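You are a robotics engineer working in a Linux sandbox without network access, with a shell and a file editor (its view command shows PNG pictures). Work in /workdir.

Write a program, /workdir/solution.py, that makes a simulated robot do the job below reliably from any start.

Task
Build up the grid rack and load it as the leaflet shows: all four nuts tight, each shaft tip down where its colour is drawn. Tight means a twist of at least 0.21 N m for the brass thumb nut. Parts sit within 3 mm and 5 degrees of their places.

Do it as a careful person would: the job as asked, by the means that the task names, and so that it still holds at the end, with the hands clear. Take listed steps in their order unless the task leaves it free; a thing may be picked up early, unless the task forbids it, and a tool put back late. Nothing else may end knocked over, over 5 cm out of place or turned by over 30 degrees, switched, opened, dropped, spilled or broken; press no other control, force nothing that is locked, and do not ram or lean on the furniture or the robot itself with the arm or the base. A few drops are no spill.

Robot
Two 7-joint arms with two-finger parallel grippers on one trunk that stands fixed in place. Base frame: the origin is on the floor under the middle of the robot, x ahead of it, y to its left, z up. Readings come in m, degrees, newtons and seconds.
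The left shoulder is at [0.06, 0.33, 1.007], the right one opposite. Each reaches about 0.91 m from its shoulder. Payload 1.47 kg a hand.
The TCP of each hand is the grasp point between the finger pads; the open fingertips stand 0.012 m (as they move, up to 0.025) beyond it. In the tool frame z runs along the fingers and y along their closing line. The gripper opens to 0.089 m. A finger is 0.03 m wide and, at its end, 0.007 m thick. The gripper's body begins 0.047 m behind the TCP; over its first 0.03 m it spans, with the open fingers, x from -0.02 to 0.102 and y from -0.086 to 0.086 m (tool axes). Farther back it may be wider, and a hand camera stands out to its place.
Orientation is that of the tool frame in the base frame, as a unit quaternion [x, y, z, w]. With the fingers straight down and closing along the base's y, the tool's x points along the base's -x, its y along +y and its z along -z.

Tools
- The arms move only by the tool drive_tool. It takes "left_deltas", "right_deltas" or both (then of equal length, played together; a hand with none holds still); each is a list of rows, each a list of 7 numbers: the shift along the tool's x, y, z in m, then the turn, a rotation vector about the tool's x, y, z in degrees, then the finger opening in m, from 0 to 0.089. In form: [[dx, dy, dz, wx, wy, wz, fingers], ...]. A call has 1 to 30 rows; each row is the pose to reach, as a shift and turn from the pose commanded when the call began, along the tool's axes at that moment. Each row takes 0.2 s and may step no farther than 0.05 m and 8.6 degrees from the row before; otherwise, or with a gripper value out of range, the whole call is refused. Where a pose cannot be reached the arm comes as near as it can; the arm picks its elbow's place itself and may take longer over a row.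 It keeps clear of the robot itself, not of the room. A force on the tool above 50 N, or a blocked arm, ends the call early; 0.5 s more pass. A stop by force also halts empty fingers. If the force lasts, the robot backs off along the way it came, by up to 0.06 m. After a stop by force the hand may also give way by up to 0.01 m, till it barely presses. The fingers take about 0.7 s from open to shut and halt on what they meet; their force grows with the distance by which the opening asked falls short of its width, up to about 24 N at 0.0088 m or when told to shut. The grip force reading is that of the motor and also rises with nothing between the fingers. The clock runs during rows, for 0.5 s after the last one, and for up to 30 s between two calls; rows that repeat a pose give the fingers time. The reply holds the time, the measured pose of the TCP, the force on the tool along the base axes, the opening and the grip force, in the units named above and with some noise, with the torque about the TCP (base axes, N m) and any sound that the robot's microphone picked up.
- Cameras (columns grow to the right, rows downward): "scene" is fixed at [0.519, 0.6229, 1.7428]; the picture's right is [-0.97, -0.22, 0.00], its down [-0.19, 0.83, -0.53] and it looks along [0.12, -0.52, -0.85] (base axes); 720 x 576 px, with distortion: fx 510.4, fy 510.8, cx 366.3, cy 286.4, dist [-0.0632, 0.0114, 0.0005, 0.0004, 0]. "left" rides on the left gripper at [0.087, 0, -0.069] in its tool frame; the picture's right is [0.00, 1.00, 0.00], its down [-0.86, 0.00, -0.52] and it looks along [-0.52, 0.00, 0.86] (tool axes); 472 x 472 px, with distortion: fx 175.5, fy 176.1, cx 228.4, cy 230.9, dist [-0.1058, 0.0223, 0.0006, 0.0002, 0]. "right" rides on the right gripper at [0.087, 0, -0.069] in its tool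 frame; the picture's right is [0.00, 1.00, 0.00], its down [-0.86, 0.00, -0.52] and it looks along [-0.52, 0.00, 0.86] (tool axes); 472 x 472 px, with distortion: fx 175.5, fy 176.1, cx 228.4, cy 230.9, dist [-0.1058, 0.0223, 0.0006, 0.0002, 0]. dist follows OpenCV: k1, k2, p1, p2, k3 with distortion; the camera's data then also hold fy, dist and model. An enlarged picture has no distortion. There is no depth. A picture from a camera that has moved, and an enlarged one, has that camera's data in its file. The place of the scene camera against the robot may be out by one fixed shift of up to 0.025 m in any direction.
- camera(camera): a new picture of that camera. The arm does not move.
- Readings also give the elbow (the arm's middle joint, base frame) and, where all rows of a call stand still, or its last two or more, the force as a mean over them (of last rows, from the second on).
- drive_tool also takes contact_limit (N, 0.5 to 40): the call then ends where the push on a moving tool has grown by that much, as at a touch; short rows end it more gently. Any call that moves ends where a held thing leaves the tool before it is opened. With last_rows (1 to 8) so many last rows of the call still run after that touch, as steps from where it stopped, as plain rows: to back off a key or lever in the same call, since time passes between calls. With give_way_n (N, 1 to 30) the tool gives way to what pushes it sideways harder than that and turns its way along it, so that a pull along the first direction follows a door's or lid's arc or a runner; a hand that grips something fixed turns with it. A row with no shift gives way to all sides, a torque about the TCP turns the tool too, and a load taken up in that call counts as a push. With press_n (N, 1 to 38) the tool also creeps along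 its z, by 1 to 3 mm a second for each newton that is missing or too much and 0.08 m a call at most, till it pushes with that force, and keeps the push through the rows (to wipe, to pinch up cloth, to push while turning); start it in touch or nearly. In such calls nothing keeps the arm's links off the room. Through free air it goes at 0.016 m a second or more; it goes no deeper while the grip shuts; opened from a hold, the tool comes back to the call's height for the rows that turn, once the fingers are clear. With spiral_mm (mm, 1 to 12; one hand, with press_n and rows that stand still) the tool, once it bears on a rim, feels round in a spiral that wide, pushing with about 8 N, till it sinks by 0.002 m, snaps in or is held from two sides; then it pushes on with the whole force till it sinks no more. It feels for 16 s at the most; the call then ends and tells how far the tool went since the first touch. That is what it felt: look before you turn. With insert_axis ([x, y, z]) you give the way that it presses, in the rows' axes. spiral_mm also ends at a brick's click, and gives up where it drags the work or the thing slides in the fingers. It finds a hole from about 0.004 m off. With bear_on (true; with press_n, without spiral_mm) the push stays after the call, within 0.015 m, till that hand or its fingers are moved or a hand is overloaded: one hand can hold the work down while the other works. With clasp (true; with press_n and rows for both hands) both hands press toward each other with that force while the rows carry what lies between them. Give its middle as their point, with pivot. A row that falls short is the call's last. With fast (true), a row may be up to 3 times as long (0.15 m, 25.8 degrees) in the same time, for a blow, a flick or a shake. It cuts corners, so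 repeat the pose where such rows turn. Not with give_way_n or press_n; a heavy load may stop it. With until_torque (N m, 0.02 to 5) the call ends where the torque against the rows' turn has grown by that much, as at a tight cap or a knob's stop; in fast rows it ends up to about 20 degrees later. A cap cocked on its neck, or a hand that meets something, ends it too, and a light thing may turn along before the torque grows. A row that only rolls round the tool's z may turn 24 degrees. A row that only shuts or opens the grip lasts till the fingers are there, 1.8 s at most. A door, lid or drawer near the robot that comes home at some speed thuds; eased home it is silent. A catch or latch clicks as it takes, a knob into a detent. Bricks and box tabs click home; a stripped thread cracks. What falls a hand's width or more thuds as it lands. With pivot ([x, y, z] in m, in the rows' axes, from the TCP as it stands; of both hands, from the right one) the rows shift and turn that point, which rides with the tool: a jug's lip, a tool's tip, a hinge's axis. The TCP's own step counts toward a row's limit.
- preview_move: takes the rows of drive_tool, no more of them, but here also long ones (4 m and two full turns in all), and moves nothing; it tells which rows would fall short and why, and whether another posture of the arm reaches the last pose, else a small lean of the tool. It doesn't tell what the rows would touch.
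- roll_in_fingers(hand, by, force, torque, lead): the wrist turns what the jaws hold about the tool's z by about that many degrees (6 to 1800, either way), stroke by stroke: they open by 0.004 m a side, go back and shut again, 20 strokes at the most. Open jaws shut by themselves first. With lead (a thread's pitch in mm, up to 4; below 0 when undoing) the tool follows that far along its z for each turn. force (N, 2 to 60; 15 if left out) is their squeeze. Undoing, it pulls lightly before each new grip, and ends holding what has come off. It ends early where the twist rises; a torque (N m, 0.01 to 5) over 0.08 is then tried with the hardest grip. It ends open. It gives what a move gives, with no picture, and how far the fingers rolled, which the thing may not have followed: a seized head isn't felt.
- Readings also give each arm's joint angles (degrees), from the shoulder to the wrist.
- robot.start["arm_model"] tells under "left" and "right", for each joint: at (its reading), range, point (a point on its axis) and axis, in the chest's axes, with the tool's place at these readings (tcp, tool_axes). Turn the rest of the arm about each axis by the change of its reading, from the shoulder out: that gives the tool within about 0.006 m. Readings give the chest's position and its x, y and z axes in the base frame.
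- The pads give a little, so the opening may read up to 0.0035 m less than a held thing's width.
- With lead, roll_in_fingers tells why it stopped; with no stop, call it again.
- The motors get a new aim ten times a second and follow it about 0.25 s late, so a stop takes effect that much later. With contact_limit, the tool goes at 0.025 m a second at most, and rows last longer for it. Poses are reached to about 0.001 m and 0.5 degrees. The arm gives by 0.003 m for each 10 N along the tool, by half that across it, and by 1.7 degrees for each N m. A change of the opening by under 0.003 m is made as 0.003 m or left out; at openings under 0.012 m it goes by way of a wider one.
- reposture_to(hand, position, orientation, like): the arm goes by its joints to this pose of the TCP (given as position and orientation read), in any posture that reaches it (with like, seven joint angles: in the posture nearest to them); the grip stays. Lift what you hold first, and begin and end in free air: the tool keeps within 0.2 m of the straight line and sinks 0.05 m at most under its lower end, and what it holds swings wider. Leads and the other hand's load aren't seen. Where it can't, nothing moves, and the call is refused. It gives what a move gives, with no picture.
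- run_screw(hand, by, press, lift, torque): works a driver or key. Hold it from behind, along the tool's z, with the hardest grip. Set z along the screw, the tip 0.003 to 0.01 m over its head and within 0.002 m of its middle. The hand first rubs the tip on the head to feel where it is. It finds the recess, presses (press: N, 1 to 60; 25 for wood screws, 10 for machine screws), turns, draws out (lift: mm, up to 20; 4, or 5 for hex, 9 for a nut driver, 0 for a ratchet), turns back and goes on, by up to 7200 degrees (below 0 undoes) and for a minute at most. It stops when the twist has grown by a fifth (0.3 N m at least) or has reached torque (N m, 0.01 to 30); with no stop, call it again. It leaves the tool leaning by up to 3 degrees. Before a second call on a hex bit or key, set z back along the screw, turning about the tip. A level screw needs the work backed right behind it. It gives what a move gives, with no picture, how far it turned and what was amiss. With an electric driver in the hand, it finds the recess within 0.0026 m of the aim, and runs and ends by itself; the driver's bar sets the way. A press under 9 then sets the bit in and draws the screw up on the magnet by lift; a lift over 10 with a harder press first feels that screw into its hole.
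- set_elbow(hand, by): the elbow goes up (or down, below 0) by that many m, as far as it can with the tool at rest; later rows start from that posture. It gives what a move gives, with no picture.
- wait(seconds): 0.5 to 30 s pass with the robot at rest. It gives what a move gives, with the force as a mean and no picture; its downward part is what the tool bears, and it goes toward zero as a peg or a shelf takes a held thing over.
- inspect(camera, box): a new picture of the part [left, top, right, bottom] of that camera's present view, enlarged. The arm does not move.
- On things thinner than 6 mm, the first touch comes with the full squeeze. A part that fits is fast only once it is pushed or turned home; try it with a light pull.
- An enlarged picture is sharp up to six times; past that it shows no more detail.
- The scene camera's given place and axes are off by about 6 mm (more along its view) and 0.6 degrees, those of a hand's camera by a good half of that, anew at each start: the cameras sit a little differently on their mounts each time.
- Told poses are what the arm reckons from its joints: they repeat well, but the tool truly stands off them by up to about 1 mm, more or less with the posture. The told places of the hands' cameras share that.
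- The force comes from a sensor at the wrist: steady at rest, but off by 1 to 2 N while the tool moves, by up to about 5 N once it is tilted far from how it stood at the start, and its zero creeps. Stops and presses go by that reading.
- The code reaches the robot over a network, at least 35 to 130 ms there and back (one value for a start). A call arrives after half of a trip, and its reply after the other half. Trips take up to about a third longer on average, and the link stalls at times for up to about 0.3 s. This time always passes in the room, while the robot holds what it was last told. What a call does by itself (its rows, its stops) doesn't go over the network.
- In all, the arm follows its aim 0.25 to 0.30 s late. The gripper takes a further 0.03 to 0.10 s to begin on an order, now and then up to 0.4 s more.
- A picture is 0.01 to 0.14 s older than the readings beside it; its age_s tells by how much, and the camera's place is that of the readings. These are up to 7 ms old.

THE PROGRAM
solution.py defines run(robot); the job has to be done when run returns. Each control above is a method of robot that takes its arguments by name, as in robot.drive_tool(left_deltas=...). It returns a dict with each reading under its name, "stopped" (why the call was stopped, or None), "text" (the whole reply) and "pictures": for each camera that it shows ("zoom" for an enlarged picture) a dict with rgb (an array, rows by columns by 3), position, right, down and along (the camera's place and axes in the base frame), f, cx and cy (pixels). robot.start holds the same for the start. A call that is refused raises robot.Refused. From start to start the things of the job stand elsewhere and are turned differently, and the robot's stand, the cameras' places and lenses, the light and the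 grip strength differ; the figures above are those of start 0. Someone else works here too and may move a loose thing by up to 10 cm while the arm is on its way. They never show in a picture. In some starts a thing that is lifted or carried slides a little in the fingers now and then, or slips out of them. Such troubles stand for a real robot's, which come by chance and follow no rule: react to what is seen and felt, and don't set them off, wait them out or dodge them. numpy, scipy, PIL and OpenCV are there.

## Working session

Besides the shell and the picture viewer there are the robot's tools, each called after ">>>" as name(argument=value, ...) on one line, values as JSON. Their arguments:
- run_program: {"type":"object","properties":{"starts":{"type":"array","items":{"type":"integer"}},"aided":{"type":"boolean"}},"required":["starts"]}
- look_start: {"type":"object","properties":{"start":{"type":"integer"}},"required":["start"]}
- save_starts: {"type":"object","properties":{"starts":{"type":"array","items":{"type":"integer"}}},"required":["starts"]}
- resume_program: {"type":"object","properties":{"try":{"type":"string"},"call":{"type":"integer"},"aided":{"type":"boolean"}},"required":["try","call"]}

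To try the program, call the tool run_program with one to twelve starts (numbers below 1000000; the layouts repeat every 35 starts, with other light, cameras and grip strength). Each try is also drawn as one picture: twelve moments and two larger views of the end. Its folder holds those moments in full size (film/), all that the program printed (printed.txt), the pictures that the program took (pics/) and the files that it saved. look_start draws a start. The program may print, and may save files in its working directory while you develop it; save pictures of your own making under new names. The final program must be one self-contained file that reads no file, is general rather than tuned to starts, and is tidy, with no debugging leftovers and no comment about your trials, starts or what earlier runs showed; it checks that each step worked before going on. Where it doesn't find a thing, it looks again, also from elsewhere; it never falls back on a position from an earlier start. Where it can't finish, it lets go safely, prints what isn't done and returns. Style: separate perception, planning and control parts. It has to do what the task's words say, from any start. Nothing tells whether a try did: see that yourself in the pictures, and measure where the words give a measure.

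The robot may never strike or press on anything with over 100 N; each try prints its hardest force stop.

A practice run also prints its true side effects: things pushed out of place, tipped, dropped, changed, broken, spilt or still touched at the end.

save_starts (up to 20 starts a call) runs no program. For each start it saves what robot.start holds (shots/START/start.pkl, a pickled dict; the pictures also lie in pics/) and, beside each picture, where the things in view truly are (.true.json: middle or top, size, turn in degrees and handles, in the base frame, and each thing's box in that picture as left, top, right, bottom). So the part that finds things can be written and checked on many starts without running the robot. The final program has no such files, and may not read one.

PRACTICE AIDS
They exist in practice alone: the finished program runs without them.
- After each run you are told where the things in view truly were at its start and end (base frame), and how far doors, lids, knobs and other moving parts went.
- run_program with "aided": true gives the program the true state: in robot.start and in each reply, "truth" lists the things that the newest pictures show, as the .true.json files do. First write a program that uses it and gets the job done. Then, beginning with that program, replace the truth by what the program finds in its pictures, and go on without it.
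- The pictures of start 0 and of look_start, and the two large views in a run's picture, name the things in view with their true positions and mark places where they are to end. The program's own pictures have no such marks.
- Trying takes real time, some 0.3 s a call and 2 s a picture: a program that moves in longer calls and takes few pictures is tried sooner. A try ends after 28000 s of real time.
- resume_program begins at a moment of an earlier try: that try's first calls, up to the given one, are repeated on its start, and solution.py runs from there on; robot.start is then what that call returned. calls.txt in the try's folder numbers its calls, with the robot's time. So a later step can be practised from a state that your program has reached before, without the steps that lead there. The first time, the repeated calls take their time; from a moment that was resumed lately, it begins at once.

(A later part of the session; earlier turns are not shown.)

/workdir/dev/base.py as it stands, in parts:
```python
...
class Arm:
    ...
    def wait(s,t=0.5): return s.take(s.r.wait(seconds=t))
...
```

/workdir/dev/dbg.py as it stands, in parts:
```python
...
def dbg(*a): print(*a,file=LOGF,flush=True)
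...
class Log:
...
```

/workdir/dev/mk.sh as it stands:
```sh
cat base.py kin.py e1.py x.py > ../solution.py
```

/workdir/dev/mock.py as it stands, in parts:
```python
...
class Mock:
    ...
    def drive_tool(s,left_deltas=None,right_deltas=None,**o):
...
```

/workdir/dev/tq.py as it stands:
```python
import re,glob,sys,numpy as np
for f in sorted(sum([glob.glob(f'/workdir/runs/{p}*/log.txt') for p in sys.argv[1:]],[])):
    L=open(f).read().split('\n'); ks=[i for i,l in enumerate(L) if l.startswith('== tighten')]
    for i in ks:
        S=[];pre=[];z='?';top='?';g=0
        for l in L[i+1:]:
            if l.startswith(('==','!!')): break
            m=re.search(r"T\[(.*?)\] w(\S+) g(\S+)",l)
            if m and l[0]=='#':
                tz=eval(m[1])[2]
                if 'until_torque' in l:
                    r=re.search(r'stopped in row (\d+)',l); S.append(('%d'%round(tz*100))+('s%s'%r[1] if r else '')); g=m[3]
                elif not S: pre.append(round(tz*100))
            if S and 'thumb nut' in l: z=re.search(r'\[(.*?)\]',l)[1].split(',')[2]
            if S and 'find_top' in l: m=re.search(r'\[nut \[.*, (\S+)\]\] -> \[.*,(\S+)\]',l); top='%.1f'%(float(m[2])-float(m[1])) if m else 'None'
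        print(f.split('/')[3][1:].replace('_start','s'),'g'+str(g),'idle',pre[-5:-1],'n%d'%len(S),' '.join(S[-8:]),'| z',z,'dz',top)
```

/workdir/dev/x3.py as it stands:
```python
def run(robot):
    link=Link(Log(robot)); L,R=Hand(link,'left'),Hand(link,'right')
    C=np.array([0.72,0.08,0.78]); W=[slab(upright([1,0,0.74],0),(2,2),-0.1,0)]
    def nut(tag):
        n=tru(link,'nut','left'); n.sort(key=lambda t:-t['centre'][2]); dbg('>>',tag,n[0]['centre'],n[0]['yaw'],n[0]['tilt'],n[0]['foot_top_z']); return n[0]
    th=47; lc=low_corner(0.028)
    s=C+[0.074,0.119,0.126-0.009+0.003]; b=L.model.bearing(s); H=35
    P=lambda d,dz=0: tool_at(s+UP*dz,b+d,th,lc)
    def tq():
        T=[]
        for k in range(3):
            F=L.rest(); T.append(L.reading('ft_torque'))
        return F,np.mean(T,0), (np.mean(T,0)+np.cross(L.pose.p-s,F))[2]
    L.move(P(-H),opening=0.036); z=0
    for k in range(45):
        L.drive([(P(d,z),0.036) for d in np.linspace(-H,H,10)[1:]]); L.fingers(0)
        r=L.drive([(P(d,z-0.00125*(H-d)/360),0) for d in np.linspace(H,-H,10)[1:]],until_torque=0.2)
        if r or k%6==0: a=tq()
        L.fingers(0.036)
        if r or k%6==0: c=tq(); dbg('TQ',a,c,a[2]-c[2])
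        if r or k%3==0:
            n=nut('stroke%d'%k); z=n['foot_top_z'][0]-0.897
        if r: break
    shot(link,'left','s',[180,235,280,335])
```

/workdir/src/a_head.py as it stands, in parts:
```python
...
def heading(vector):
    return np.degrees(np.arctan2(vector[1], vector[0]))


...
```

```bash
cd /workdir; ls runs | tail -15; ls runs/032_start145; python dev/tq.py 032; grep -n "def turning_axes" -A32 src/c_plan.py; grep -n "def nut_pads" -A10 src/c_plan.py
```

```text
030_start187
030_start193
031_start158
031_start193
031_start228
032_start141
032_start144
032_start145
032_start148
032_start149
032_start152
032_start155
032_start158
032_start159
032_start193
bench.pkl
calls.txt
film
film.png
log.txt
pics
printed.txt
solution.py
views.pkl
32s141 g22.8 idle [5, 5, 6, 4] n51 7 -2s4 -5s9 -6s7 15 1s2 -3s2 13 | z  0.897 dz 4.6
32s141 g22.7 idle [-2, -1, -1, 0] n3 18 -4s3 17 | z  0.897 dz 4.4
32s141 g22.7 idle [-1, -4, -4, 2] n3 -7s3 -10s3 -9s3 | z  0.897 dz 4.7
32s141 g22.9 idle [-1, -1, -3, -2] n3 4s3 13 20 | z  0.897 dz 3.9
32s141 g22.5 idle [-2, -2, -2, 0] n36 1 -4 11 -5s9 3 2s7 -7s6 -2s7 | z  0.897 dz -0.8
32s141 g22.8 idle [-1, 0, 0, 1] n19 2 2 2 -1 2 -15s13 -6s3 -12s2 | z  0.897 dz -0.5
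32s141 g22.9 idle [2, 2, 5, 2] n19 4 5 6 5 4 -11s14 -12s3 -9s3 | z  0.897 dz 0.0
32s144 g23.8 idle [-3, 0, -4, -2] n35 -1 2 2 9 4 -3s6 -8s6 -20s5 | z  0.897 dz 1.2
32s144 g23.8 idle [2, 1, 2] n24 6 2 5 4 7 -11s13 17 -3s3 | z  0.897 dz 3.7
32s144 g23.8 idle [0, 0, 0, -1] n19 3 5 6 4 4 -12s14 -6s3 -9s3 | z  0.897 dz -0.6
32s144 g23.8 idle [0, 0, 0, 0] n19 3 5 4 4 4 3s14 -7s3 -10s3 | z  0.897 dz -0.1
32s145 g27.0 idle [3, 1, 3, 5] n27 4 7 7 7 7 -20s5 -13s4 -10s3 | z  0.897 dz 3.4
32s145 g27.1 idle [-2, 4, 1, -7] n15 3 -1 4 5 4 5 6 6 | z  0.9 dz 3.5
32s145 g26.7 idle [-1, -1, -1, -1] n19 1 2 1 3 3 -19s14 -10s3 -12s3 | z  0.897 dz -1.6
32s145 g26.5 idle [1, 0, 0, 0] n19 5 4 5 5 5 -13s13 -17s2 -15s3 | z  0.897 dz 0.0
32s148 g27.9 idle [-2, -3, 0, -2] n29 -1 3 6 -15s6 -4s12 -18s5 -12s5 -14s5 | z  0.897 dz 2.0
32s148 g27.8 idle [4, 4, 4, -2] n27 6 5 5 5 7 -8s7 6s4 4s3 | z  0.897 dz 1.5
32s148 g28.1 idle [1, 1, 1, 1] n19 5 4 4 5 4 -17s17 -10s2 -10s2 | z  0.897 dz -0.2
32s148 g27.7 idle [3, 2, 3, 3] n19 7 6 5 7 6 -7s15 -3s3 -10s3 | z  0.897 dz 0.0
32s149 g27.9 idle [10, 10, 12, -9] n40 -8 -6 -12 3 -4 5s5 3s5 12 | z  0.897 dz 2.0
32s149 g28.1 idle [4, 5, 3, -1] n39 7 10 0s3 -3s3 9 -9s3 -12s6 16 | z  0.897 dz 1.4
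32s149 g28.2 idle [2, 1, 1, -3] n23 -4s13 0 0 -6 8 -5s3 -9s3 -6s2 | z  0.897 dz -1.6
32s149 g27.9 idle [1, 2, 1, 2] n19 5 4 1 4 4 -5s13 -3s3 -5s2 | z  0.897 dz 0.0
32s152 g27.9 idle [-1, -3, -2, -2] n34 -2 -4 -2 -2 6 -12s7 13 16 | z  0.897 dz 4.3
32s152 g27.7 idle [1, 1, 0, -1] n3 24 24 19 | z  0.897 dz 1.0
32s152 g27.6 idle [5, 5, 9, -1] n27 -3 1 1 -1 5 17 -3s3 12s3 | z  0.897 dz 0.6
32s152 g27.7 idle [6, 2, 2, 2] n19 6 6 6 6 6 -10s15 -6s6 23 | z  0.897 dz -1.1
32s152 g28.0 idle [0, 0, 0, 0] n19 4 2 1 3 3 -9s16 -14s3 -10s3 | z  0.897 dz 0.0
32s155 g22.2 idle [4, 5, 4, 2] n33 6 4 12 5 6 15 14s7 8s2 | z  0.897 dz -0.2
32s155 g21.6 idle [0, 0, 1, -3] n24 -2 -2 -1 -2 -1 -5s13 -15s5 -7s6 | z  0.897 dz 2.7
32s155 g22.4 idle [4, 3, 3, 3] n19 8 7 7 6 7 -12s16 -2s2 -6s2 | z  0.897 dz 1.2
32s155 g21.7 idle [3, 4, 4, 3] n19 7 6 5 7 7 -10s16 -10s3 6s3 | z  0.897 dz 0.0
32s159 g27.9 idle [-1, -4, -2, -2] n34 3 -2 0 0 3 17 -9s3 -9s3 | z  0.897 dz -0.9
32s159 g27.6 idle [2, 1, 2, 4] n24 6 7 7 6 5 -11s10 -11s5 1s2 | z  0.897 dz 3.1
32s159 g27.7 idle [2, 1, 2, 1] n19 6 6 7 8 5 -15s13 -10s3 -13s3 | z  0.897 dz -1.4
32s159 g28.1 idle [-1, -1, 1, 0] n19 1 3 2 2 1 -20s14 -11s3 -13s3 | z  0.897 dz 0.0
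811:def turning_axes(model, foot, bench):
812-    """Heading, tilt and half stroke with which an arm best turns a nut with its pads at this point; or None."""
813-    yaw = model.bearing(foot)
814-    for half, tilt in ((65, 0), (55, 10), (50, 20), (45, 30), (35, 30), (35, 40), (30, 48)):
815-        stroke = [tool_at(foot, yaw + swing, tilt, nut_pads(tilt)) for swing in np.linspace(-half, half, 7)]
816-        way = [shifted(stroke[3], UP * 0.03), *stroke]
817-        if (model.spare_reach(stacked(way)).min() > 0.015
818-                and gaps(stacked(way), hand_spheres(NUT_OPENING), bench.solids()).min() > 0.005
819-                and model.best_posture(way, bench.solids(), model.zero)[1] < 30):
820-            return yaw, tilt, half
821-    return None
822-
823-
824-PLATE_OPENING = 0.0756
825-PLATE_WIDTH = 0.050
826-
827-
828-def plate_hold(lean, tilt, depth):
829-    """The tool's pose in the plate's frame, with one finger this deep in each of the middle holes."""
830-    axes = rotation([0, 1, 0], -lean) @ tool_axes(-90, tilt)
831-    return Pose(axes[:, 2] * (-depth - (pad_corners(PLATE_WIDTH) @ axes[2]).min()) / axes[2, 2], axes)
832-
833-
834-def plate_over_studs(rack, pitch):
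835-    return Pose(at(rack, 0, 0, STUD_HEIGHT + 0.008 + pitch * 0.0013), rack.R @ rotation([0, 1, 0], -pitch))
836-
837-
838-def plate_grip(model, plate, hold, bench):
839-    """The grip on the grid plate by a hold, with the room that it leaves under the holes."""
840-    frame = plate.pose if plate.pose.R[:, 0] @ level(45) > 0 else Pose(plate.pose.p, plate.pose.R @ rotation(UP, 180))
841-    pose = compose(frame, hold)
842-    way = stacked([pose, withdrawn(pose, 0.04)])
843-    space = min(room(model, way, opening, bench.without(plate)).min() for opening in (PLATE_OPENING, PLATE_WIDTH))
563:def nut_pads(tilt):
564-    """The point of the tool frame that stands on a nut's axis, level with the pads' lowest corner."""
565-    inward = FINGER_HALF_WIDTH * np.clip(1 - abs(tilt) / 35, 0.1, 1)
566-    slope = np.radians(abs(tilt))
567-    return np.array([np.sign(tilt) * (inward * np.cos(slope) - FINGER_HALF_WIDTH), 0.0,
568-                     inward * np.sin(slope) + fingertip(2 * NUT_RADIUS)])
569-
570-
571-SPACER_OPENING = 0.045
572-HEAD_OPENING = 0.056
573-PAD_ENDS = [(x, 0.0, 0.0185) for x in (-0.008, 0.0, 0.008)]
```

```bash
cd /workdir; ls -la --time-style=+%H:%M dev | awk '{print $6,$7}' | sort | tr '\n' ' '; echo; ls runs | tr '\n' ' '; echo; grep -l "until_torque" dev/*.py; grep -n "== tighten" -A200 runs/032_start159/log.txt | sed -n '/^[0-9]*.== tighten/,$p' | awk 'NR>60 && NR<100' | cut -c1-260
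```

```text
  06:33 base.py 06:33 geo.py 06:35 m.py 06:37 kin.py 06:37 mk.sh 06:41 fit1.py 06:41 fit2.py 06:41 vis.py 06:41 x0.npy 06:47 e1.py 06:47 x.py 06:50 iktest.py 06:51 ov.py 06:54 x1.py 06:59 x2.py 07:06 x3.py 07:56 x5.py 08:18 x4.py 08:34 x6.py 08:45 t2.py 08:51 t1.py 08:57 x7.py 09:17 t3.py 09:44 y1.py 10:31 .. 10:37 t4.py 10:44 r1.py 10:45 r4.py 10:46 r3.py 10:47 mk1.py 10:47 r2.py 10:47 tk.py 11:29 v.py 11:32 r5.py 11:33 x8.py 11:35 r6.py 11:47 cal1.py 11:48 cal2.py 11:49 cal3.py 11:50 cal4.py 12:33 x9.py 13:01 ed.py 14:16 t5.py 14:17 t6.py 14:27 t9.py 14:28 t10.py 14:28 t8.py 14:29 x_fr.py 14:34 t11.py 14:35 t7.py 14:38 t12.py 14:39 y.py 14:39 zi.py 17:40 ev.py 17:40 sm.py 17:41 ex.py 17:41 examines.pkl 17:41 exl.py 17:46 t14.py 17:47 t13.py 17:52 t15.py 17:56 t16.py 18:08 t17.py 18:16 t20.py 18:17 tr.py 18:18 t21.py 18:20 lg.py 18:22 mock.py 18:23 t22.py 18:24 t23.py 18:36 t25.py 18:37 t24.py 18:48 t26.py 18:54 t28.py 18:55 t27.py 18:57 zd.py 19:09 t30.py 19:10 t31.py 19:13 z.py 20:27 dg.py 20:28 t32.py 20:29 t33.py 20:37 t34.py 20:42 dbg.py 22:12 . 22:12 tq.py 
002_start0 003_start0 004_start0 005_start0 006_start0 007_start2 007_start3 007_start35 008_start2 009_start2 010_start2 011_start2 012_start2 013_start2 014_start2 015_start2 016_start2 017_start2 018_start2 019_start2 020_start0 020_start1 020_start12 020_start15 020_start18 020_start19 020_start4 020_start5 020_start8 020_start9 021_start0 021_start12 021_start2 022_start0 022_start12 022_start15 022_start3 022_start5 022_start6 023_start0 023_start1 023_start15 023_start18 023_start4 023_start5 023_start8 023_start9 024_start0 025_start8 026_start8 027_start0 027_start1 027_start12 027_start15 027_start18 027_start19 027_start3 027_start4 027_start5 027_start8 028_start18 029_start106 029_start109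 029_start113 029_start117 029_start35 029_start44 029_start53 029_start54 029_start72 029_start75 029_start76 029_start85 030_start144 030_start152 030_start158 030_start159 030_start187 030_start193 031_start158 031_start193 031_start228 032_start141 032_start144 032_start145 032_start148 032_start149 032_start152 032_start155 032_start158 032_start159 032_start193 
dev/mock.py
dev/tq.py
dev/x3.py
486-#332 t728 drive_tool {'right_deltas': 11} p[0.793, -0.0406, 0.9231] q[6, 57, 23, 52, 1, 50, -42] F[-2.5, 0.6, 0.7] T[0.02, 0.04, 0.02] w0.0275 g27.5 
487-#333 t731 drive_tool {'right_deltas': 9, 'until_torque': 0.26125} p[0.7927, -0.0394, 0.9226] q[33, 56, -15, 51, -8, 51, 44] F[-2.8, 1.7, 0.2] T[0.26, 0.11, 0.01] w0.0275 g27.9 
488-#334 t734 drive_tool {'right_deltas': 11} p[0.7927, -0.0406, 0.9232] q[6, 57, 23, 51, 0, 51, -42] F[-1.7, 1.3, 0.1] T[0.01, 0.07, 0.01] w0.0275 g27.8 
489-#335 t737 drive_tool {'right_deltas': 9, 'until_torque': 0.2641} p[0.7925, -0.0395, 0.9226] q[33, 56, -15, 51, -8, 51, 44] F[-3.4, 1.4, 0.5] T[0.25, 0.08, 0.03] w0.0275 g28.0 
490-#336 t740 drive_tool {'right_deltas': 11} p[0.7931, -0.0404, 0.9241] q[6, 57, 23, 51, 1, 51, -42] F[-2.4, 0.9, 0.5] T[0.05, 0.07, 0.01] w0.0279 g27.4 
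491-#337 t743 drive_tool {'right_deltas': 9, 'until_torque': 0.2603} p[0.7927, -0.0397, 0.9231] q[33, 56, -15, 51, -8, 51, 45] F[-3.0, 2.0, 0.2] T[0.16, 0.11, -0.02] w0.0275 g27.8 
492-#338 t746 drive_tool {'right_deltas': 11} p[0.7934, -0.04, 0.9239] q[6, 57, 23, 51, 1, 51, -42] F[-2.6, 0.9, 0.7] T[0.01, 0.04, 0.0] w0.0279 g27.5 
493-#339 t749 drive_tool {'right_deltas': 9, 'until_torque': 0.26125} p[0.7932, -0.0398, 0.9231] q[33, 56, -15, 51, -8, 51, 44] F[-3.0, 1.1, 0.4] T[0.16, 0.08, 0.0] w0.0279 g27.8 
494-#340 t752 drive_tool {'right_deltas': 11} p[0.7932, -0.0402, 0.9227] q[6, 57, 23, 52, 1, 50, -42] F[-2.3, 0.7, 0.4] T[0.03, 0.04, 0.02] w0.0279 g27.7 
495-#341 t755 drive_tool {'right_deltas': 9, 'until_torque': 0.26315} p[0.7931, -0.0399, 0.9222] q[33, 56, -15, 51, -8, 51, 45] F[-3.8, 1.8, 0.3] T[0.19, 0.1, 0.0] w0.0279 g27.7 
496-#342 t759 drive_tool {'right_deltas': 11} p[0.7933, -0.0398, 0.9227] q[6, 57, 23, 52, 1, 50, -42] F[-2.2, 0.9, 0.2] T[0.06, 0.06, 0.01] w0.0275 g28.5 
497-#343 t762 drive_tool {'right_deltas': 9, 'until_torque': 0.27075} p[0.7957, -0.0404, 0.9222] q[33, 56, -15, 51, -8, 51, 45] F[6.1, 3.2, 0.3] T[0.01, -0.14, 0.03] w0.0279 g27.9 
498-#344 t766 drive_tool {'right_deltas': 11} p[0.7932, -0.0402, 0.9231] q[6, 57, 23, 50, 1, 51, -42] F[-4.8, -0.5, 1.3] T[-0.06, 0.12, 0.09] w0.0279 g28.1 
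499-#345 t770 drive_tool {'right_deltas': 9, 'until_torque': 0.26695} p[0.7959, -0.0403, 0.9232] q[33, 56, -15, 51, -8, 50, 45] F[4.8, 3.0, 0.6] T[-0.01, -0.11, 0.17] w0.0279 g27.8 
500-#346 t774 drive_tool {'right_deltas': 11} p[0.7933, -0.04, 0.9236] q[6, 57, 23, 51, 1, 51, -42] F[-3.0, 1.1, 0.8] T[0.0, -0.07, -0.07] w0.0279 g27.6 
501-#347 t775 drive_tool {'right_deltas': 9, 'until_torque': 0.2622} p[0.7935, -0.0396, 0.9233] q[10, 51, 16, 62, -1, 40, -23] F[-1.2, 1.7, 0.7] T[0.06, 0.07, -0.09] w0.0275 g28.3 stopped in row 3 (right hand): the torque grew by the amount asked; the commande
502-#348 t778 drive_tool {'right_deltas': 5} p[0.7935, -0.0401, 0.923] q[6, 57, 23, 51, 1, 50, -42] F[-1.4, 0.1, 0.2] T[0.06, 0.2, 0.05] w0.0279 g27.8 
503-#349 t779 drive_tool {'right_deltas': 9, 'until_torque': 0.2641} p[0.7943, -0.0388, 0.9229] q[10, 51, 16, 62, 0, 39, -23] F[1.8, 1.7, 0.2] T[0.01, -0.08, -0.09] w0.0275 g27.9 stopped in row 3 (right hand): the torque grew by the amount asked; the commanded
504-#350 t781 drive_tool {'right_deltas': 4} p[0.7936, -0.0394, 0.9232] q[19, 48, 4, 65, -4, 36, 1] F[-0.3, 0.0, 0.4] T[-0.01, -0.02, -0.03] w0.0367 g0.0 
505-#351 t783 drive_tool {'right_deltas': 5} p[0.7933, -0.0393, 0.958] q[19, 47, 5, 62, -3, 41, 1] F[0.3, -0.1, 0.2] T[0.01, 0.04, -0.01] w0.0367 g0.1 
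506-#352 t784 drive_tool {'right_deltas': 4} p[0.7909, -0.0413, 0.9572] q[19, 46, 4, 63, -4, 41, 2] F[0.0, 0.1, 0.3] T[-0.02, 0.03, -0.02] w0.0367 g0.1 
507-#353 inspect {'camera': 'right', 'box': [198, 238, 257, 297]}
508-   T ll spacer [0.794, -0.038, 0.834] yaw -116.0 tilt 0 [0.78, 0.887]
509-   T thumb nut [0.794, -0.039, 0.897] yaw 34.0 tilt 0 [0.89, 0.905]
510->> find_top [nut [792.5, -40.8, 905.4]] -> [792.4,-40.7,904.5] 0.1s
511-== install [nut [0.074 0.119 0.124] method]
512->> arrived  -> False 0.0s
513->> arrived  -> False 0.0s
514->> workable  -> [None None] 0.0s
515-== rearrange [nut[573.7, 155.6, 746.2] ax[0.0, 0.0, 1.0]]
516->> workable  -> [None None] 0.0s
517-== drag [nut[573.7, 155.6, 746.2] ax[0.0, 0.0, 1.0]]
518-!! drag there is no room to take or to shift the nut
519-#354 t797 drive_tool {'right_deltas': 9} p[0.7899, -0.0427, 1.0166] q[19, 45, 4, 56, -4, 50, 2] F[-0.2, -0.2, 0.1] T[0.04, -0.03, 0.0] w0.0367 g0.1 
520-== install [nut [0.074 0.119 0.124] method]
521->> arrived  -> False 0.0s
522-== seek [nut [573.7, 155.6, 746.2]]
523-#355 t802 drive_tool {'right_deltas': 21} p[0.3798, -0.4697, 1.1192] q[-3, -38, -14, 128, -10, 74, 6] F[0.3, 0.1, 0.4] T[0.0, 0.06, 0.0] w0.0367 g0.0 
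524-#356 t803 drive_tool {'left_deltas': 1} p[0.3799, 0.4708, 1.1146] q[25, -46, -31, 128, -27, 79, 21] F[-0.4, 0.6, -0.3] T[-0.14, -0.08, 0.0] w0.0884 g0.1 
```

```bash
cd /workdir; cat dev/dbg.py; cat src/mk.sh; cat dev/zi.py; cat dev/zd.py
```

```text
import time, pickle
from PIL import Image
np.set_printoptions(precision=4, suppress=True, linewidth=200)
LOGF=open('log.txt','w')
def dbg(*a): print(*a,file=LOGF,flush=True)
CAP=[2200]
class Log:
    STD=('time_s','left_position','left_orientation','left_ft_','left_opening','left_grasp','left_joint ','left_elbow','right_position','right_orientation','right_ft_','right_opening','right_grasp','right_joint ','right_elbow','chest ','left joints allow','right joints allow','left_mean','right_mean')
    def __init__(s,r): s.r=r; s.start=r.start; s.Refused=r.Refused; s.n=0; s.f=LOGF
    def __getattr__(s,k):
        f=getattr(s.r,k)
        def g(**kw):
            s.n+=1
            if s.n>CAP[0]: raise RuntimeError('call cap')
            r=f(**kw); x=[l.replace('the force on the tool changed by as much as was asked; the commanded pose now lies on the row\'s line, as far along as the tool got','CONTACT') for l in r['text'].split('\n') if not l.startswith(s.STD)]
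            if k in('inspect','camera'): s.f.write('#%d %s %s\n'%(s.n,k,kw)); return r
            o={a:(len(b) if a.endswith('deltas') else b) for a,b in kw.items() if a not in('position','orientation','like')}
            sd='left' if ('left_deltas' in kw or kw.get('hand')=='left') else 'right' if k!='wait' else getattr(s,'sd','left'); s.sd=sd
            if 'time_s' in r: s.f.write('#%d t%.0f %s %s p%s q%s F%s T%s w%s g%s %s\n'%(s.n,r['time_s'],k,o,r[sd+'_position'],[round(a) for a in r[sd+'_joint angles']],r[sd+'_ft_force'],r[sd+'_ft_torque'],r[sd+'_opening'],r[sd+'_grasp_force'],' | '.join(x))); s.f.flush()
            return r
        return g
def show(h,tag=''):
    dbg(tag,h.side[0],'t',h.link.readings['time_s'],'p',h.pose.p,'q',h.joints.round().astype(int),'F',h.reading('ft_force'),'T',h.reading('ft_torque'),'w',h.opening)
def shot(link,cam,name,box=None):
    p=link.robot.inspect(camera=cam,box=[int(b) for b in box])['pictures']['zoom'] if box is not None else link.robot.camera(camera=cam)['pictures'][cam]
    Image.fromarray(p['rgb']).save(name+'.png'); pickle.dump(p,open(name+'.pkl','wb')); return p
def tru(link,name,cam='scene'):
    return [t for t in link.robot.camera(camera=cam)['truth'] if name in t['name']]
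def enter(h,path,boxes):
    q,c=h.model.best_posture(path,boxes,h.joints); dbg('  enter',h.side,None if q is None else q.round(),round(c,1))
    try: h.reposture(path[0],q)
    except Failure as e:
        dbg('   refused',e); h.move(path[0]); show(h,'cart')
        try: h.reposture(path[0],q)
        except Failure as e: dbg('   refused again',e)
cd /workdir/src
if [ -n "$1" ]; then cat [a-f]_*.py ../dev/dbg.py ../dev/$1 > ../solution.py; else cat [a-f]_*.py > ../solution.py; fi
python3 -m py_compile ../solution.py
# fault injection; k = start//35: 0 none; k%4==1 swings only; 2 drops; 3 both; k%4==0 quick without faults
def tweak():
    import os,builtins
    n=int(os.getcwd().split('start')[-1]); k=n//35; rng=np.random.default_rng(n)
    if not k: return
    P_SW=(0,.7,0,.3)[k%4]; P_DR=(0,0,.8,.5)[k%4]; used=set(); STEP=['']
    def quick(s,place):
        s.use('left')
    Job.tighten=quick
    def swing(kind):
        top={'spacer':25,'nut':12,'grid plate':7}.get(kind.name,8); return rng.choice([-1,1])*rng.uniform(2,top)
    pk=Job.pick
    def pick(s,part,grip,way):
        if (STEP[0],'sw') in used or rng.random()>=P_SW or part.kind==PLATE or part.kind==NUT: return pk(s,part,grip,way)
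        th=swing(part.kind); R=rotation([0,1,0],th)
        if part.kind==SPACER and (part.lean>5 or not s.on_peg(part)): return pk(s,part,grip,way)
        if part.kind.colour in SHAFTS and not s.in_tray(part): return pk(s,part,grip,way)
        g=grip._replace(pose=Pose(grip.pose.p,grip.pose.R@R),approach=Pose(grip.approach.p,grip.approach.R@R)); g=g._replace(held=compose(inverse(g.pose),part.pose))
        m=s.hands[g.side].model
        if room(m,stacked([g.pose,g.approach]),g.opening,s.bench.without(part)).min()<.001 or gaps(stacked([g.pose]),hand_spheres(g.width),part_solids(part))[0]<.001: return pk(s,part,grip,way)
        used.add((STEP[0],'sw')); dbg('** swing',th); h=pk(s,part,g,[g.approach,g.pose,*way[2:]]); dbg('** true held',fmt(h.held)); h.held=Part(part.kind,grip.held); return h
    Job.pick=pick
    ps=Job.pass_shaft
    def pass_shaft(s,wanted,onward):
        if rng.random()>=P_SW: return ps(s,wanted,onward)
        th=rng.choice([-1,1])*rng.uniform(1,7); w=compose(Pose(np.zeros(3),rotation([0,1,0],th)),wanted); dbg('** swing left',th)
        if gaps(stacked([inverse(w)]),hand_spheres(.044),part_solids(Part(SHAFTS['red'],upright([0,0,0],0))))[0]<.001: w=compose(Pose(np.zeros(3),rotation([0,1,0],-th)),wanted)
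        ps(s,w,onward); h=s.hands['left']; dbg('** true held',fmt(h.held)); h.held=Part(h.held.kind,wanted)
    Job.pass_shaft=pass_shaft
    dr=Hand.drive; cnt={}
    def drive(h,steps,**o):
        if not h.held: cnt.pop(h.side,None); return dr(h,steps,**o)
        if h.side not in cnt:
            sh=h.held.kind.colour in SHAFTS; p=P_DR*(.6 if sh and h.side=='right' else .6 if h.held.kind in(NUT,PLATE) else 1)
            cnt[h.side]=int(rng.integers(2,32 if sh and h.side=='left' else 42)) if rng.random()<p and (STEP[0],'dr') not in used else 10**6
        if o or len(steps)<3 or steps[-1][1]>0: return dr(h,steps,**o)
        if cnt[h.side]>=len(steps): cnt[h.side]-=len(steps); return dr(h,steps,**o)
        i=cnt[h.side]; cnt[h.side]=10**6; used.add((STEP[0],'dr')); pl=h.held.kind==PLATE
        w=PLATE_OPENING if pl else min(.089,h.opening+.012); rest=[p for p,_ in (steps[i:]+[steps[-1]]*3)[:3]]
        dbg('** drop at row',i); held=h.held; h.held=None
        for f in range(0,i,20):
            if i-f<=20: dr(h,steps[f:i]+[(p,w) for p in rest])
            else: dr(h,steps[f:f+20])
        if not i: dr(h,[(p,w) for p in rest])
        h.held=held; h.link.call('wait',seconds=.5)
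        if pl: h.aim=h.pose; h.part_from_load(); raise Failure('the grid plate slipped out (inj)')
        return dr(h,[(h.aim,0.0)])
    Hand.drive=drive
    def work(s):
        for name,step,arguments in s.steps():
            STEP[0]=name; dbg('#### STEP',name)
            try: s.persist(step,*arguments)
            except Failure as f:
                builtins.print('GAVE UP',s.link.robot.n,name,str(f)[:60]); dbg('GAVE UP',name,f); s.bench.lost.clear()
                if 'find the' in name or 'plate' in name: break
                if 'measure the' in name: s.seats={c:s.bench.at(*c,DECK_HEIGHT+HEAD_LENGTH) for c in CELLS}
                s.stand_clear()
        s.stand_clear()
    Job.work=work
def tweak():
    def work(s):
        for name,step,arguments in list(s.steps())[:2]:
            dbg('#### STEP',name)
            try: s.persist(step,*arguments)
            except Failure as f: print('GAVE UP',s.link.robot.n,name,f)
        for p in s.bench.loose:
            if p.kind==NUT: dbg('NUT',fmt(p),grip_space(s.models,p,s.bench.finished()))
        s.stand_clear()
    Job.work=work
```

```bash
cd /workdir; grep -n "until_torque" -B22 -A22 dev/x3.py | cut -c1-220; grep -l "until_torque" runs/00*/log.txt runs/01*/log.txt; grep -l roll_in runs/*/log.txt
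```

```text
1-def run(robot):
2-    link=Link(Log(robot)); L,R=Hand(link,'left'),Hand(link,'right')
3-    C=np.array([0.72,0.08,0.78]); W=[slab(upright([1,0,0.74],0),(2,2),-0.1,0)]
4-    def nut(tag):
5-        n=tru(link,'nut','left'); n.sort(key=lambda t:-t['centre'][2]); dbg('>>',tag,n[0]['centre'],n[0]['yaw'],n[0]['tilt'],n[0]['foot_top_z']); return n[0]
6-    th=47; lc=low_corner(0.028)
7-    s=C+[0.074,0.119,0.126-0.009+0.003]; b=L.model.bearing(s); H=35
8-    P=lambda d,dz=0: tool_at(s+UP*dz,b+d,th,lc)
9-    def tq():
10-        T=[]
11-        for k in range(3):
12-            F=L.rest(); T.append(L.reading('ft_torque'))
13-        return F,np.mean(T,0), (np.mean(T,0)+np.cross(L.pose.p-s,F))[2]
14-    L.move(P(-H),opening=0.036); z=0
15-    for k in range(45):
16-        L.drive([(P(d,z),0.036) for d in np.linspace(-H,H,10)[1:]]); L.fingers(0)
17:        r=L.drive([(P(d,z-0.00125*(H-d)/360),0) for d in np.linspace(H,-H,10)[1:]],until_torque=0.2)
18-        if r or k%6==0: a=tq()
19-        L.fingers(0.036)
20-        if r or k%6==0: c=tq(); dbg('TQ',a,c,a[2]-c[2])
21-        if r or k%3==0:
22-            n=nut('stroke%d'%k); z=n['foot_top_z'][0]-0.897
23-        if r: break
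24-    shot(link,'left','s',[180,235,280,335])
runs/010_start2/log.txt
runs/012_start2/log.txt
runs/015_start2/log.txt
runs/016_start2/log.txt
```

```bash
cd /workdir; grep -n "== tighten\|stopped in row.*torque" runs/032_start159/log.txt | cut -c1-200; grep -n "^#4[0-9][0-9] " runs/032_start145/log.txt | head -0; grep -n "== tighten\|stopped in row.*torque" runs/032_start155/log.txt | cut -c1-200
```

```text
426:== tighten [[0.074 -0.119 0.124]]
501:#347 t775 drive_tool {'right_deltas': 9, 'until_torque': 0.2622} p[0.7935, -0.0396, 0.9233] q[10, 51, 16, 62, -1, 40, -23] F[-1.2, 1.7, 0.7] T[0.06, 0.07, -0.09] w0.0275 g28.3 stopped in row 3 (ri
503:#349 t779 drive_tool {'right_deltas': 9, 'until_torque': 0.2641} p[0.7943, -0.0388, 0.9229] q[10, 51, 16, 62, 0, 39, -23] F[1.8, 1.7, 0.2] T[0.01, -0.08, -0.09] w0.0275 g27.9 stopped in row 3 (rig
610:== tighten [[0.074 0.119 0.124]]
665:#473 t1106 drive_tool {'left_deltas': 13, 'until_torque': 0.26315} p[0.7953, 0.1992, 0.9209] q[4, 46, 8, 65, 0, 50, -17] F[3.6, 0.7, 0.1] T[0.06, -0.05, -0.11] w0.0275 g27.6 stopped in row 10 (lef
667:#475 t1112 drive_tool {'left_deltas': 13, 'until_torque': 0.26315} p[0.7936, 0.1993, 0.9209] q[17, 46, -8, 63, -5, 53, 30] F[0.1, 0.7, 0.4] T[0.07, -0.03, -0.11] w0.0279 g28.0 stopped in row 5 (le
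669:#477 t1115 drive_tool {'left_deltas': 13, 'until_torque': 0.266} p[0.7938, 0.1989, 0.9202] q[22, 55, -15, 49, -4, 65, 56] F[0.6, -0.4, 0.1] T[0.07, -0.03, 0.01] w0.0275 g27.6 stopped in row 2 (lef
741:== tighten [[-0.074 -0.119 0.124]]
787:#571 t1378 drive_tool {'right_deltas': 17, 'until_torque': 0.26315} p[0.6423, -0.0397, 0.9172] q[24, 39, 3, 70, -2, 71, 27] F[0.9, 1.5, 0.3] T[0.04, -0.05, -0.15] w0.0275 g28.2 stopped in row 13 (
789:#573 t1383 drive_tool {'right_deltas': 17, 'until_torque': 0.26504999999999995} p[0.6453, -0.0402, 0.917] q[15, 40, 18, 69, -12, 72, -52] F[-1.0, -1.2, 0.1] T[0.0, 0.04, -0.1] w0.0275 g27.9 stoppe
791:#575 t1386 drive_tool {'right_deltas': 17, 'until_torque': 0.2603} p[0.6455, -0.0405, 0.9167] q[15, 41, 18, 69, -11, 72, -51] F[-1.4, -1.1, 0.3] T[0.0, 0.0, -0.13] w0.0275 g27.7 stopped in row 3 (
895:== tighten [[-0.074 0.119 0.124]]
940:#685 t1694 drive_tool {'left_deltas': 17, 'until_torque': 0.2603} p[0.6461, 0.1998, 0.9155] q[4, 28, 10, 88, -5, 64, -31] F[0.4, 0.0, 0.6] T[0.05, -0.2, -0.2] w0.0275 g27.9 stopped in row 14 (left
942:#687 t1700 drive_tool {'left_deltas': 17, 'until_torque': 0.25935} p[0.6463, 0.1994, 0.9157] q[15, 28, -4, 88, 2, 64, 51] F[-2.0, -1.0, 1.0] T[0.0, -0.15, -0.11] w0.0275 g27.8 stopped in row 3 (le
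944:#689 t1703 drive_tool {'left_deltas': 17, 'until_torque': 0.26315} p[0.647, 0.1997, 0.916] q[15, 28, -4, 88, 2, 64, 51] F[-1.3, -0.6, 0.2] T[0.04, -0.14, -0.13] w0.0275 g28.1 stopped in row 3 (lef
360:== tighten [[0.074 -0.119 0.124]]
433:#324 t657 drive_tool {'right_deltas': 9, 'until_torque': 0.22} p[0.7875, 0.0081, 0.9219] q[20, 48, 8, 72, -22, 22, 22] F[1.0, 1.3, -0.3] T[0.08, -0.14, 0.14] w0.0275 g21.7 stopped in row 7 (right 
435:#326 t662 drive_tool {'right_deltas': 9, 'until_torque': 0.22} p[0.7905, 0.0048, 0.9215] q[-3, 61, 44, 59, -14, 38, -39] F[1.8, -0.2, -0.4] T[0.06, 0.01, 0.08] w0.0275 g22.2 stopped in row 2 (righ
551:== tighten [[0.074 0.119 0.124]]
605:#466 t988 drive_tool {'left_deltas': 13, 'until_torque': 0.22} p[0.7931, 0.2501, 0.9208] q[-8, 52, 18, 54, 1, 63, -54] F[1.7, 1.8, -0.6] T[-0.14, 0.31, -0.05] w0.0275 g22.0 stopped in row 13 (left
607:#468 t994 drive_tool {'left_deltas': 13, 'until_torque': 0.22} p[0.7931, 0.2487, 0.9207] q[13, 44, -7, 68, -4, 50, 26] F[0.9, 0.9, -0.3] T[-0.06, 0.11, -0.15] w0.0275 g21.8 stopped in row 5 (left 
609:#470 t999 drive_tool {'left_deltas': 13, 'until_torque': 0.22} p[0.7934, 0.2489, 0.9204] q[12, 44, -7, 69, -4, 49, 24] F[-0.1, 1.7, 0.2] T[-0.14, 0.06, -0.07] w0.0275 g21.6 stopped in row 6 (left 
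653:== tighten [[-0.074 -0.119 0.124]]
699:#536 t1219 drive_tool {'right_deltas': 17, 'until_torque': 0.22} p[0.6449, 0.0108, 0.9162] q[30, 47, 0, 57, 0, 76, 44] F[2.7, 2.6, -0.3] T[0.0, 0.11, -0.12] w0.0275 g22.1 stopped in row 16 (right 
701:#538 t1224 drive_tool {'right_deltas': 17, 'until_torque': 0.22} p[0.6461, 0.0109, 0.9163] q[21, 48, 18, 57, -13, 77, -59] F[-0.9, -1.0, -0.3] T[0.01, -0.05, -0.02] w0.0272 g22.0 stopped in row 2 
703:#540 t1227 drive_tool {'right_deltas': 17, 'until_torque': 0.22} p[0.6461, 0.011, 0.9163] q[21, 48, 18, 57, -13, 77, -58] F[-0.3, -0.4, -0.1] T[0.04, 0.03, -0.06] w0.0275 g22.4 stopped in row 2 (r
780:== tighten [[-0.074 0.119 0.124]]
825:#638 t1495 drive_tool {'left_deltas': 17, 'until_torque': 0.22} p[0.6461, 0.2483, 0.9163] q[-1, 26, 11, 91, -6, 63, -50] F[2.2, 0.4, -0.5] T[-0.03, 0.16, -0.1] w0.0272 g22.1 stopped in row 16 (lef
827:#640 t1501 drive_tool {'left_deltas': 17, 'until_torque': 0.22} p[0.6457, 0.2484, 0.9162] q[13, 26, -6, 91, 2, 63, 55] F[0.9, 0.6, -0.5] T[-0.05, 0.12, -0.1] w0.0275 g21.8 stopped in row 3 (left h
829:#642 t1504 drive_tool {'left_deltas': 17, 'until_torque': 0.22} p[0.6456, 0.2484, 0.9162] q[12, 26, -6, 91, 2, 63, 54] F[0.9, 0.0, -0.7] T[-0.03, 0.14, 0.06] w0.0275 g21.7 stopped in row 3 (left h
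```

```bash
cd /workdir; cat > dev/x10.py <<'EOF'
MODE='A'
def run(robot):
    R=Log(robot); side='right'
    def go(rows,**k): return R.drive_tool(**{side+'_deltas':rows},**k)
    def yaw():
        r=R.camera(camera=side); p=np.array(LAST[0][side+'_position'])
        t=min([t for t in r['truth'] if 'nut' in t['name']],key=lambda t:np.linalg.norm(np.array(t['centre'])-p)); return t['yaw'],t['centre'][2]
    LAST=[None]
    def turn(d,w,**k):
        n=int(abs(d)/8)+1; LAST[0]=r=go([[0,0,0,0,0,d*(i+1)/n,w] for i in range(n)],**k); return r
    def hd(r): return heading(Rotation.from_quat(r[side+'_orientation']).as_matrix()[:,0])
    def rep(tag):
        r=R.wait(seconds=1.0); LAST[0]=r; s='%s h%.1f Tz%.3f yaw%s'%(tag,hd(r),r[side+'_ft_torque'][2],yaw()); dbg('>>',s); print(s)
    LAST[0]=R.wait(seconds=.5); h0=hd(LAST[0]); rep('start')
    for k in range(3):
        r=turn(130,0.0,until_torque=.22); rep('stroke')
        turn(0,.036); rep('open')
        turn(-((h0-hd(r))%360),.036); turn(0,0.0); rep('shut')
    for k in range(14): turn(1.0 if k<8 else 3,0.0); rep('f%d'%k)
    for k in range(14): turn(-1.0 if k<9 else -3,0.0); rep('b%d'%k)
    for k in range(16): turn(1.5,0.0); rep('g%d'%k)
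EOF
sh src/mk.sh x10.py; sed -n '/^#534 /,/^#537 /p' runs/032_start155/log.txt | cut -c1-200
```

```text
#534 t1209 drive_tool {'right_deltas': 17, 'until_torque': 0.22} p[0.6457, 0.011, 0.9165] q[32, 47, -4, 57, 3, 76, 64] F[6.1, 3.3, -0.3] T[-0.01, 0.11, 0.07] w0.0275 g21.9 
#535 t1214 drive_tool {'right_deltas': 19} p[0.6462, 0.0092, 0.917] q[20, 48, 18, 58, -14, 76, -59] F[4.7, 1.6, -0.5] T[0.03, -0.01, 0.05] w0.028 g21.9 
#536 t1219 drive_tool {'right_deltas': 17, 'until_torque': 0.22} p[0.6449, 0.0108, 0.9162] q[30, 47, 0, 57, 0, 76, 44] F[2.7, 2.6, -0.3] T[0.0, 0.11, -0.12] w0.0275 g22.1 stopped in row 16 (right hand
#537 t1224 drive_tool {'right_deltas': 16} p[0.646, 0.0112, 0.9167] q[20, 48, 18, 57, -13, 77, -60] F[4.4, 1.7, -0.3] T[0.03, 0.01, 0.08] w0.0275 g22.0 
```

>>> resume_program(try="032_start155", call=535, aided=true)

```text
start 155: the program crashed; ended at 1216 s after 1 calls; force stops 0; side effects: grid nut is still touched; picture: runs/033_start155/film.png
truly, at the start (base frame, m): grid plate middle [0.73, 0.46, 0.763], turned -90.0 degrees; tall spacer middle [0.582, 0.537, 0.799], turned -90.0 degrees; tall spacer middle [0.582, 0.472, 0.799], turned -90.0 degrees; tall spacer middle [0.582, 0.407, 0.799], turned -90.0 degrees; tall spacer middle [0.582, 0.342, 0.799], turned -90.0 degrees; red banded shaft middle [0.66, -0.09, 0.78], turned 0.0 degrees; blue banded shaft middle [0.66, -0.148, 0.78], turned 0.0 degrees; blue banded shaft middle [0.66, -0.206, 0.78], turned 0.0 degrees; red banded shaft middle [0.66, -0.264, 0.78], turned 0.0 degrees; blue banded shaft middle [0.66, -0.322, 0.78], turned 0.0 degrees; red banded shaft middle [0.66, -0.38, 0.78], turned 0.0 degrees; brass thumb nut middle [0.522, 0.314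, 0.747], turned 45.0 degrees; brass thumb nut middle [0.576, 0.089, 0.747], turned 106.0 degrees; brass thumb nut middle [0.579, 0.19, 0.747], turned -140.0 degrees; brass thumb nut middle [0.542, -0.031, 0.747], turned -140.0 degrees
truly, at the end (base frame, m): grid plate middle [0.721, 0.129, 0.888], turned -90.0 degrees; tall spacer middle [0.646, 0.25, 0.834], turned -83.0 degrees; tall spacer middle [0.646, 0.011, 0.834], turned -129.0 degrees; tall spacer middle [0.794, 0.25, 0.834], turned -107.0 degrees; tall spacer middle [0.794, 0.011, 0.834], turned -113.0 degrees; red banded shaft middle [0.66, -0.09, 0.78], turned 0.0 degrees; blue banded shaft middle [0.66, -0.148, 0.78], turned 0.0 degrees; blue banded shaft middle [0.66, -0.206, 0.78], turned 0.0 degrees; red banded shaft middle [0.66, -0.264, 0.78], turned 0.0 degrees; blue banded shaft middle [0.66, -0.322, 0.78], turned 0.0 degrees; red banded shaft middle [0.66, -0.38, 0.78], turned 0.0 degrees; brass thumb nut middle [0.794, 0.249, 0.897], turned 3.0 degrees; brass thumb nut middle [0.646, 0.011, 0.898], turned -178.0 degrees; brass thumb nut middle [0.579, 0.19, 0.747], turned -140.0 degrees; brass thumb nut middle [0.794, 0.011, 0.897], turned -172.0 degrees; leaflet middle [0.993, 0.065, 0.873], turned -77.0 degrees
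Traceback (most recent call last):
  File "solution.py", line 2827, in run
    LAST[0]=R.wait(seconds=.5); h0=hd(LAST[0]); rep('start')
            ~~~~~~^^^^^^^^^^^^
  File "solution.py", line 2797, in g
    if 'time_s' in r: s.f.write('#%d t%.0f %s %s p%s q%s F%s T%s w%s g%s %s\n'%(s.n,r['time_s'],k,o,r[sd+'_position'],[round(a) for a in r[sd+'_joint angles']],r[sd+'_ft_force'],r[sd+'_ft_torque'],r[sd+'_opening'],r[sd+'_grasp_force'],' | '.join(x))); s.f.flush()
                                                                                                      ~~^~~~~~~~~~~~
TypeError: unsupported operand type(s) for +: 'function' and 'str'
```

```bash
cd /workdir; sed -i "s/R=Log(robot); side='right'/R=Log(robot); side=R.sd='right'/" dev/x10.py; sh src/mk.sh x10.py
```

```text
(no output)
```

>>> resume_program(try="032_start155", call=535, aided=true)

```text
start 155: the program ran to its end; ended at 1359 s after 165 calls; force stops 0; side effects: grid nut is still touched; picture: runs/034_start155/film.png
truly, at the start (base frame, m): grid plate middle [0.73, 0.46, 0.763], turned -90.0 degrees; tall spacer middle [0.582, 0.537, 0.799], turned -90.0 degrees; tall spacer middle [0.582, 0.472, 0.799], turned -90.0 degrees; tall spacer middle [0.582, 0.407, 0.799], turned -90.0 degrees; tall spacer middle [0.582, 0.342, 0.799], turned -90.0 degrees; red banded shaft middle [0.66, -0.09, 0.78], turned 0.0 degrees; blue banded shaft middle [0.66, -0.148, 0.78], turned 0.0 degrees; blue banded shaft middle [0.66, -0.206, 0.78], turned 0.0 degrees; red banded shaft middle [0.66, -0.264, 0.78], turned 0.0 degrees; blue banded shaft middle [0.66, -0.322, 0.78], turned 0.0 degrees; red banded shaft middle [0.66, -0.38, 0.78], turned 0.0 degrees; brass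 thumb nut middle [0.522, 0.314, 0.747], turned 45.0 degrees; brass thumb nut middle [0.576, 0.089, 0.747], turned 106.0 degrees; brass thumb nut middle [0.579, 0.19, 0.747], turned -140.0 degrees; brass thumb nut middle [0.542, -0.031, 0.747], turned -140.0 degrees
truly, at the end (base frame, m): grid plate middle [0.721, 0.129, 0.888], turned -90.0 degrees; tall spacer middle [0.646, 0.25, 0.834], turned -83.0 degrees; tall spacer middle [0.646, 0.011, 0.834], turned -129.0 degrees; tall spacer middle [0.794, 0.25, 0.834], turned -107.0 degrees; tall spacer middle [0.794, 0.011, 0.834], turned -113.0 degrees; red banded shaft middle [0.66, -0.09, 0.78], turned 0.0 degrees; blue banded shaft middle [0.66, -0.148, 0.78], turned 0.0 degrees; blue banded shaft middle [0.66, -0.206, 0.78], turned 0.0 degrees; red banded shaft middle [0.66, -0.264, 0.78], turned 0.0 degrees; blue banded shaft middle [0.66, -0.322, 0.78], turned 0.0 degrees; red banded shaft middle [0.66, -0.38, 0.78], turned 0.0 degrees; brass thumb nut middle [0.794, 0.249, 0.897], turned 3.0 degrees; brass thumb nut middle [0.646, 0.011, 0.897], turned 86.0 degrees; brass thumb nut middle [0.579, 0.19, 0.747], turned -140.0 degrees; brass thumb nut middle [0.794, 0.011, 0.897], turned -172.0 degrees; leaflet middle [0.993, 0.065, 0.873], turned -77.0 degrees
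start h95.4 Tz0.040 yaw(-178.0, 0.898)
stroke h6.9 Tz-0.010 yaw(96.0, 0.897)
open h6.9 Tz0.040 yaw(96.0, 0.897)
shut h96.0 Tz0.050 yaw(96.0, 0.897)
stroke h80.4 Tz0.070 yaw(94.0, 0.897)
open h80.4 Tz0.050 yaw(94.0, 0.897)
shut h95.3 Tz0.060 yaw(94.0, 0.897)
stroke h77.0 Tz0.010 yaw(91.0, 0.897)
open h77.0 Tz0.050 yaw(91.0, 0.897)
shut h95.8 Tz0.080 yaw(91.0, 0.897)
f0 h94.9 Tz0.130 yaw(91.0, 0.897)
f1 h93.7 Tz0.100 yaw(90.0, 0.897)
f2 h92.8 Tz0.120 yaw(90.0, 0.897)
f3 h91.9 Tz0.110 yaw(90.0, 0.897)
f4 h91.0 Tz0.130 yaw(90.0, 0.897)
f5 h89.8 Tz0.080 yaw(89.0, 0.897)
f6 h88.9 Tz0.100 yaw(89.0, 0.897)
f7 h88.1 Tz0.100 yaw(89.0, 0.897)
f8 h84.6 Tz0.060 yaw(89.0, 0.897)
f9 h81.6 Tz0.080 yaw(89.0, 0.897)
f10 h78.7 Tz0.070 yaw(89.0, 0.897)
f11 h75.9 Tz0.110 yaw(89.0, 0.897)
f12 h72.9 Tz0.180 yaw(88.0, 0.897)
f13 h70.0 Tz0.120 yaw(86.0, 0.897)
b0 h70.4 Tz0.030 yaw(86.0, 0.897)
b1 h71.4 Tz-0.020 yaw(86.0, 0.897)
b2 h72.4 Tz-0.010 yaw(87.0, 0.897)
b3 h73.3 Tz0.010 yaw(87.0, 0.897)
b4 h74.5 Tz-0.010 yaw(87.0, 0.897)
b5 h75.5 Tz0.000 yaw(88.0, 0.897)
b6 h76.4 Tz0.000 yaw(88.0, 0.897)
b7 h77.3 Tz-0.030 yaw(89.0, 0.897)
b8 h78.6 Tz-0.010 yaw(90.0, 0.897)
b9 h81.2 Tz0.000 yaw(93.0, 0.897)
b10 h84.3 Tz0.000 yaw(96.0, 0.897)
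b11 h87.6 Tz0.010 yaw(99.0, 0.897)
b12 h90.5 Tz0.060 yaw(102.0, 0.897)
b13 h93.7 Tz0.020 yaw(105.0, 0.897)
g0 h92.3 Tz0.070 yaw(104.0, 0.897)
g1 h90.8 Tz0.080 yaw(102.0, 0.897)
g2 h89.4 Tz0.110 yaw(101.0, 0.897)
g3 h88.1 Tz0.110 yaw(100.0, 0.897)
g4 h86.5 Tz0.090 yaw(98.0, 0.897)
g5 h84.8 Tz0.110 yaw(97.0, 0.897)
g6 h83.4 Tz0.120 yaw(96.0, 0.897)
g7 h81.8 Tz0.130 yaw(94.0, 0.897)
g8 h80.3 Tz0.130 yaw(93.0, 0.897)
g9 h78.8 Tz0.160 yaw(92.0, 0.897)
g10 h77.4 Tz0.110 yaw(91.0, 0.897)
g11 h76.0 Tz0.170 yaw(90.0, 0.897)
g12 h74.3 Tz0.120 yaw(89.0, 0.897)
g13 h73.0 Tz0.150 yaw(88.0, 0.897)
g14 h71.4 Tz0.130 yaw(87.0, 0.897)
g15 h70.0 Tz0.110 yaw(86.0, 0.897)
```

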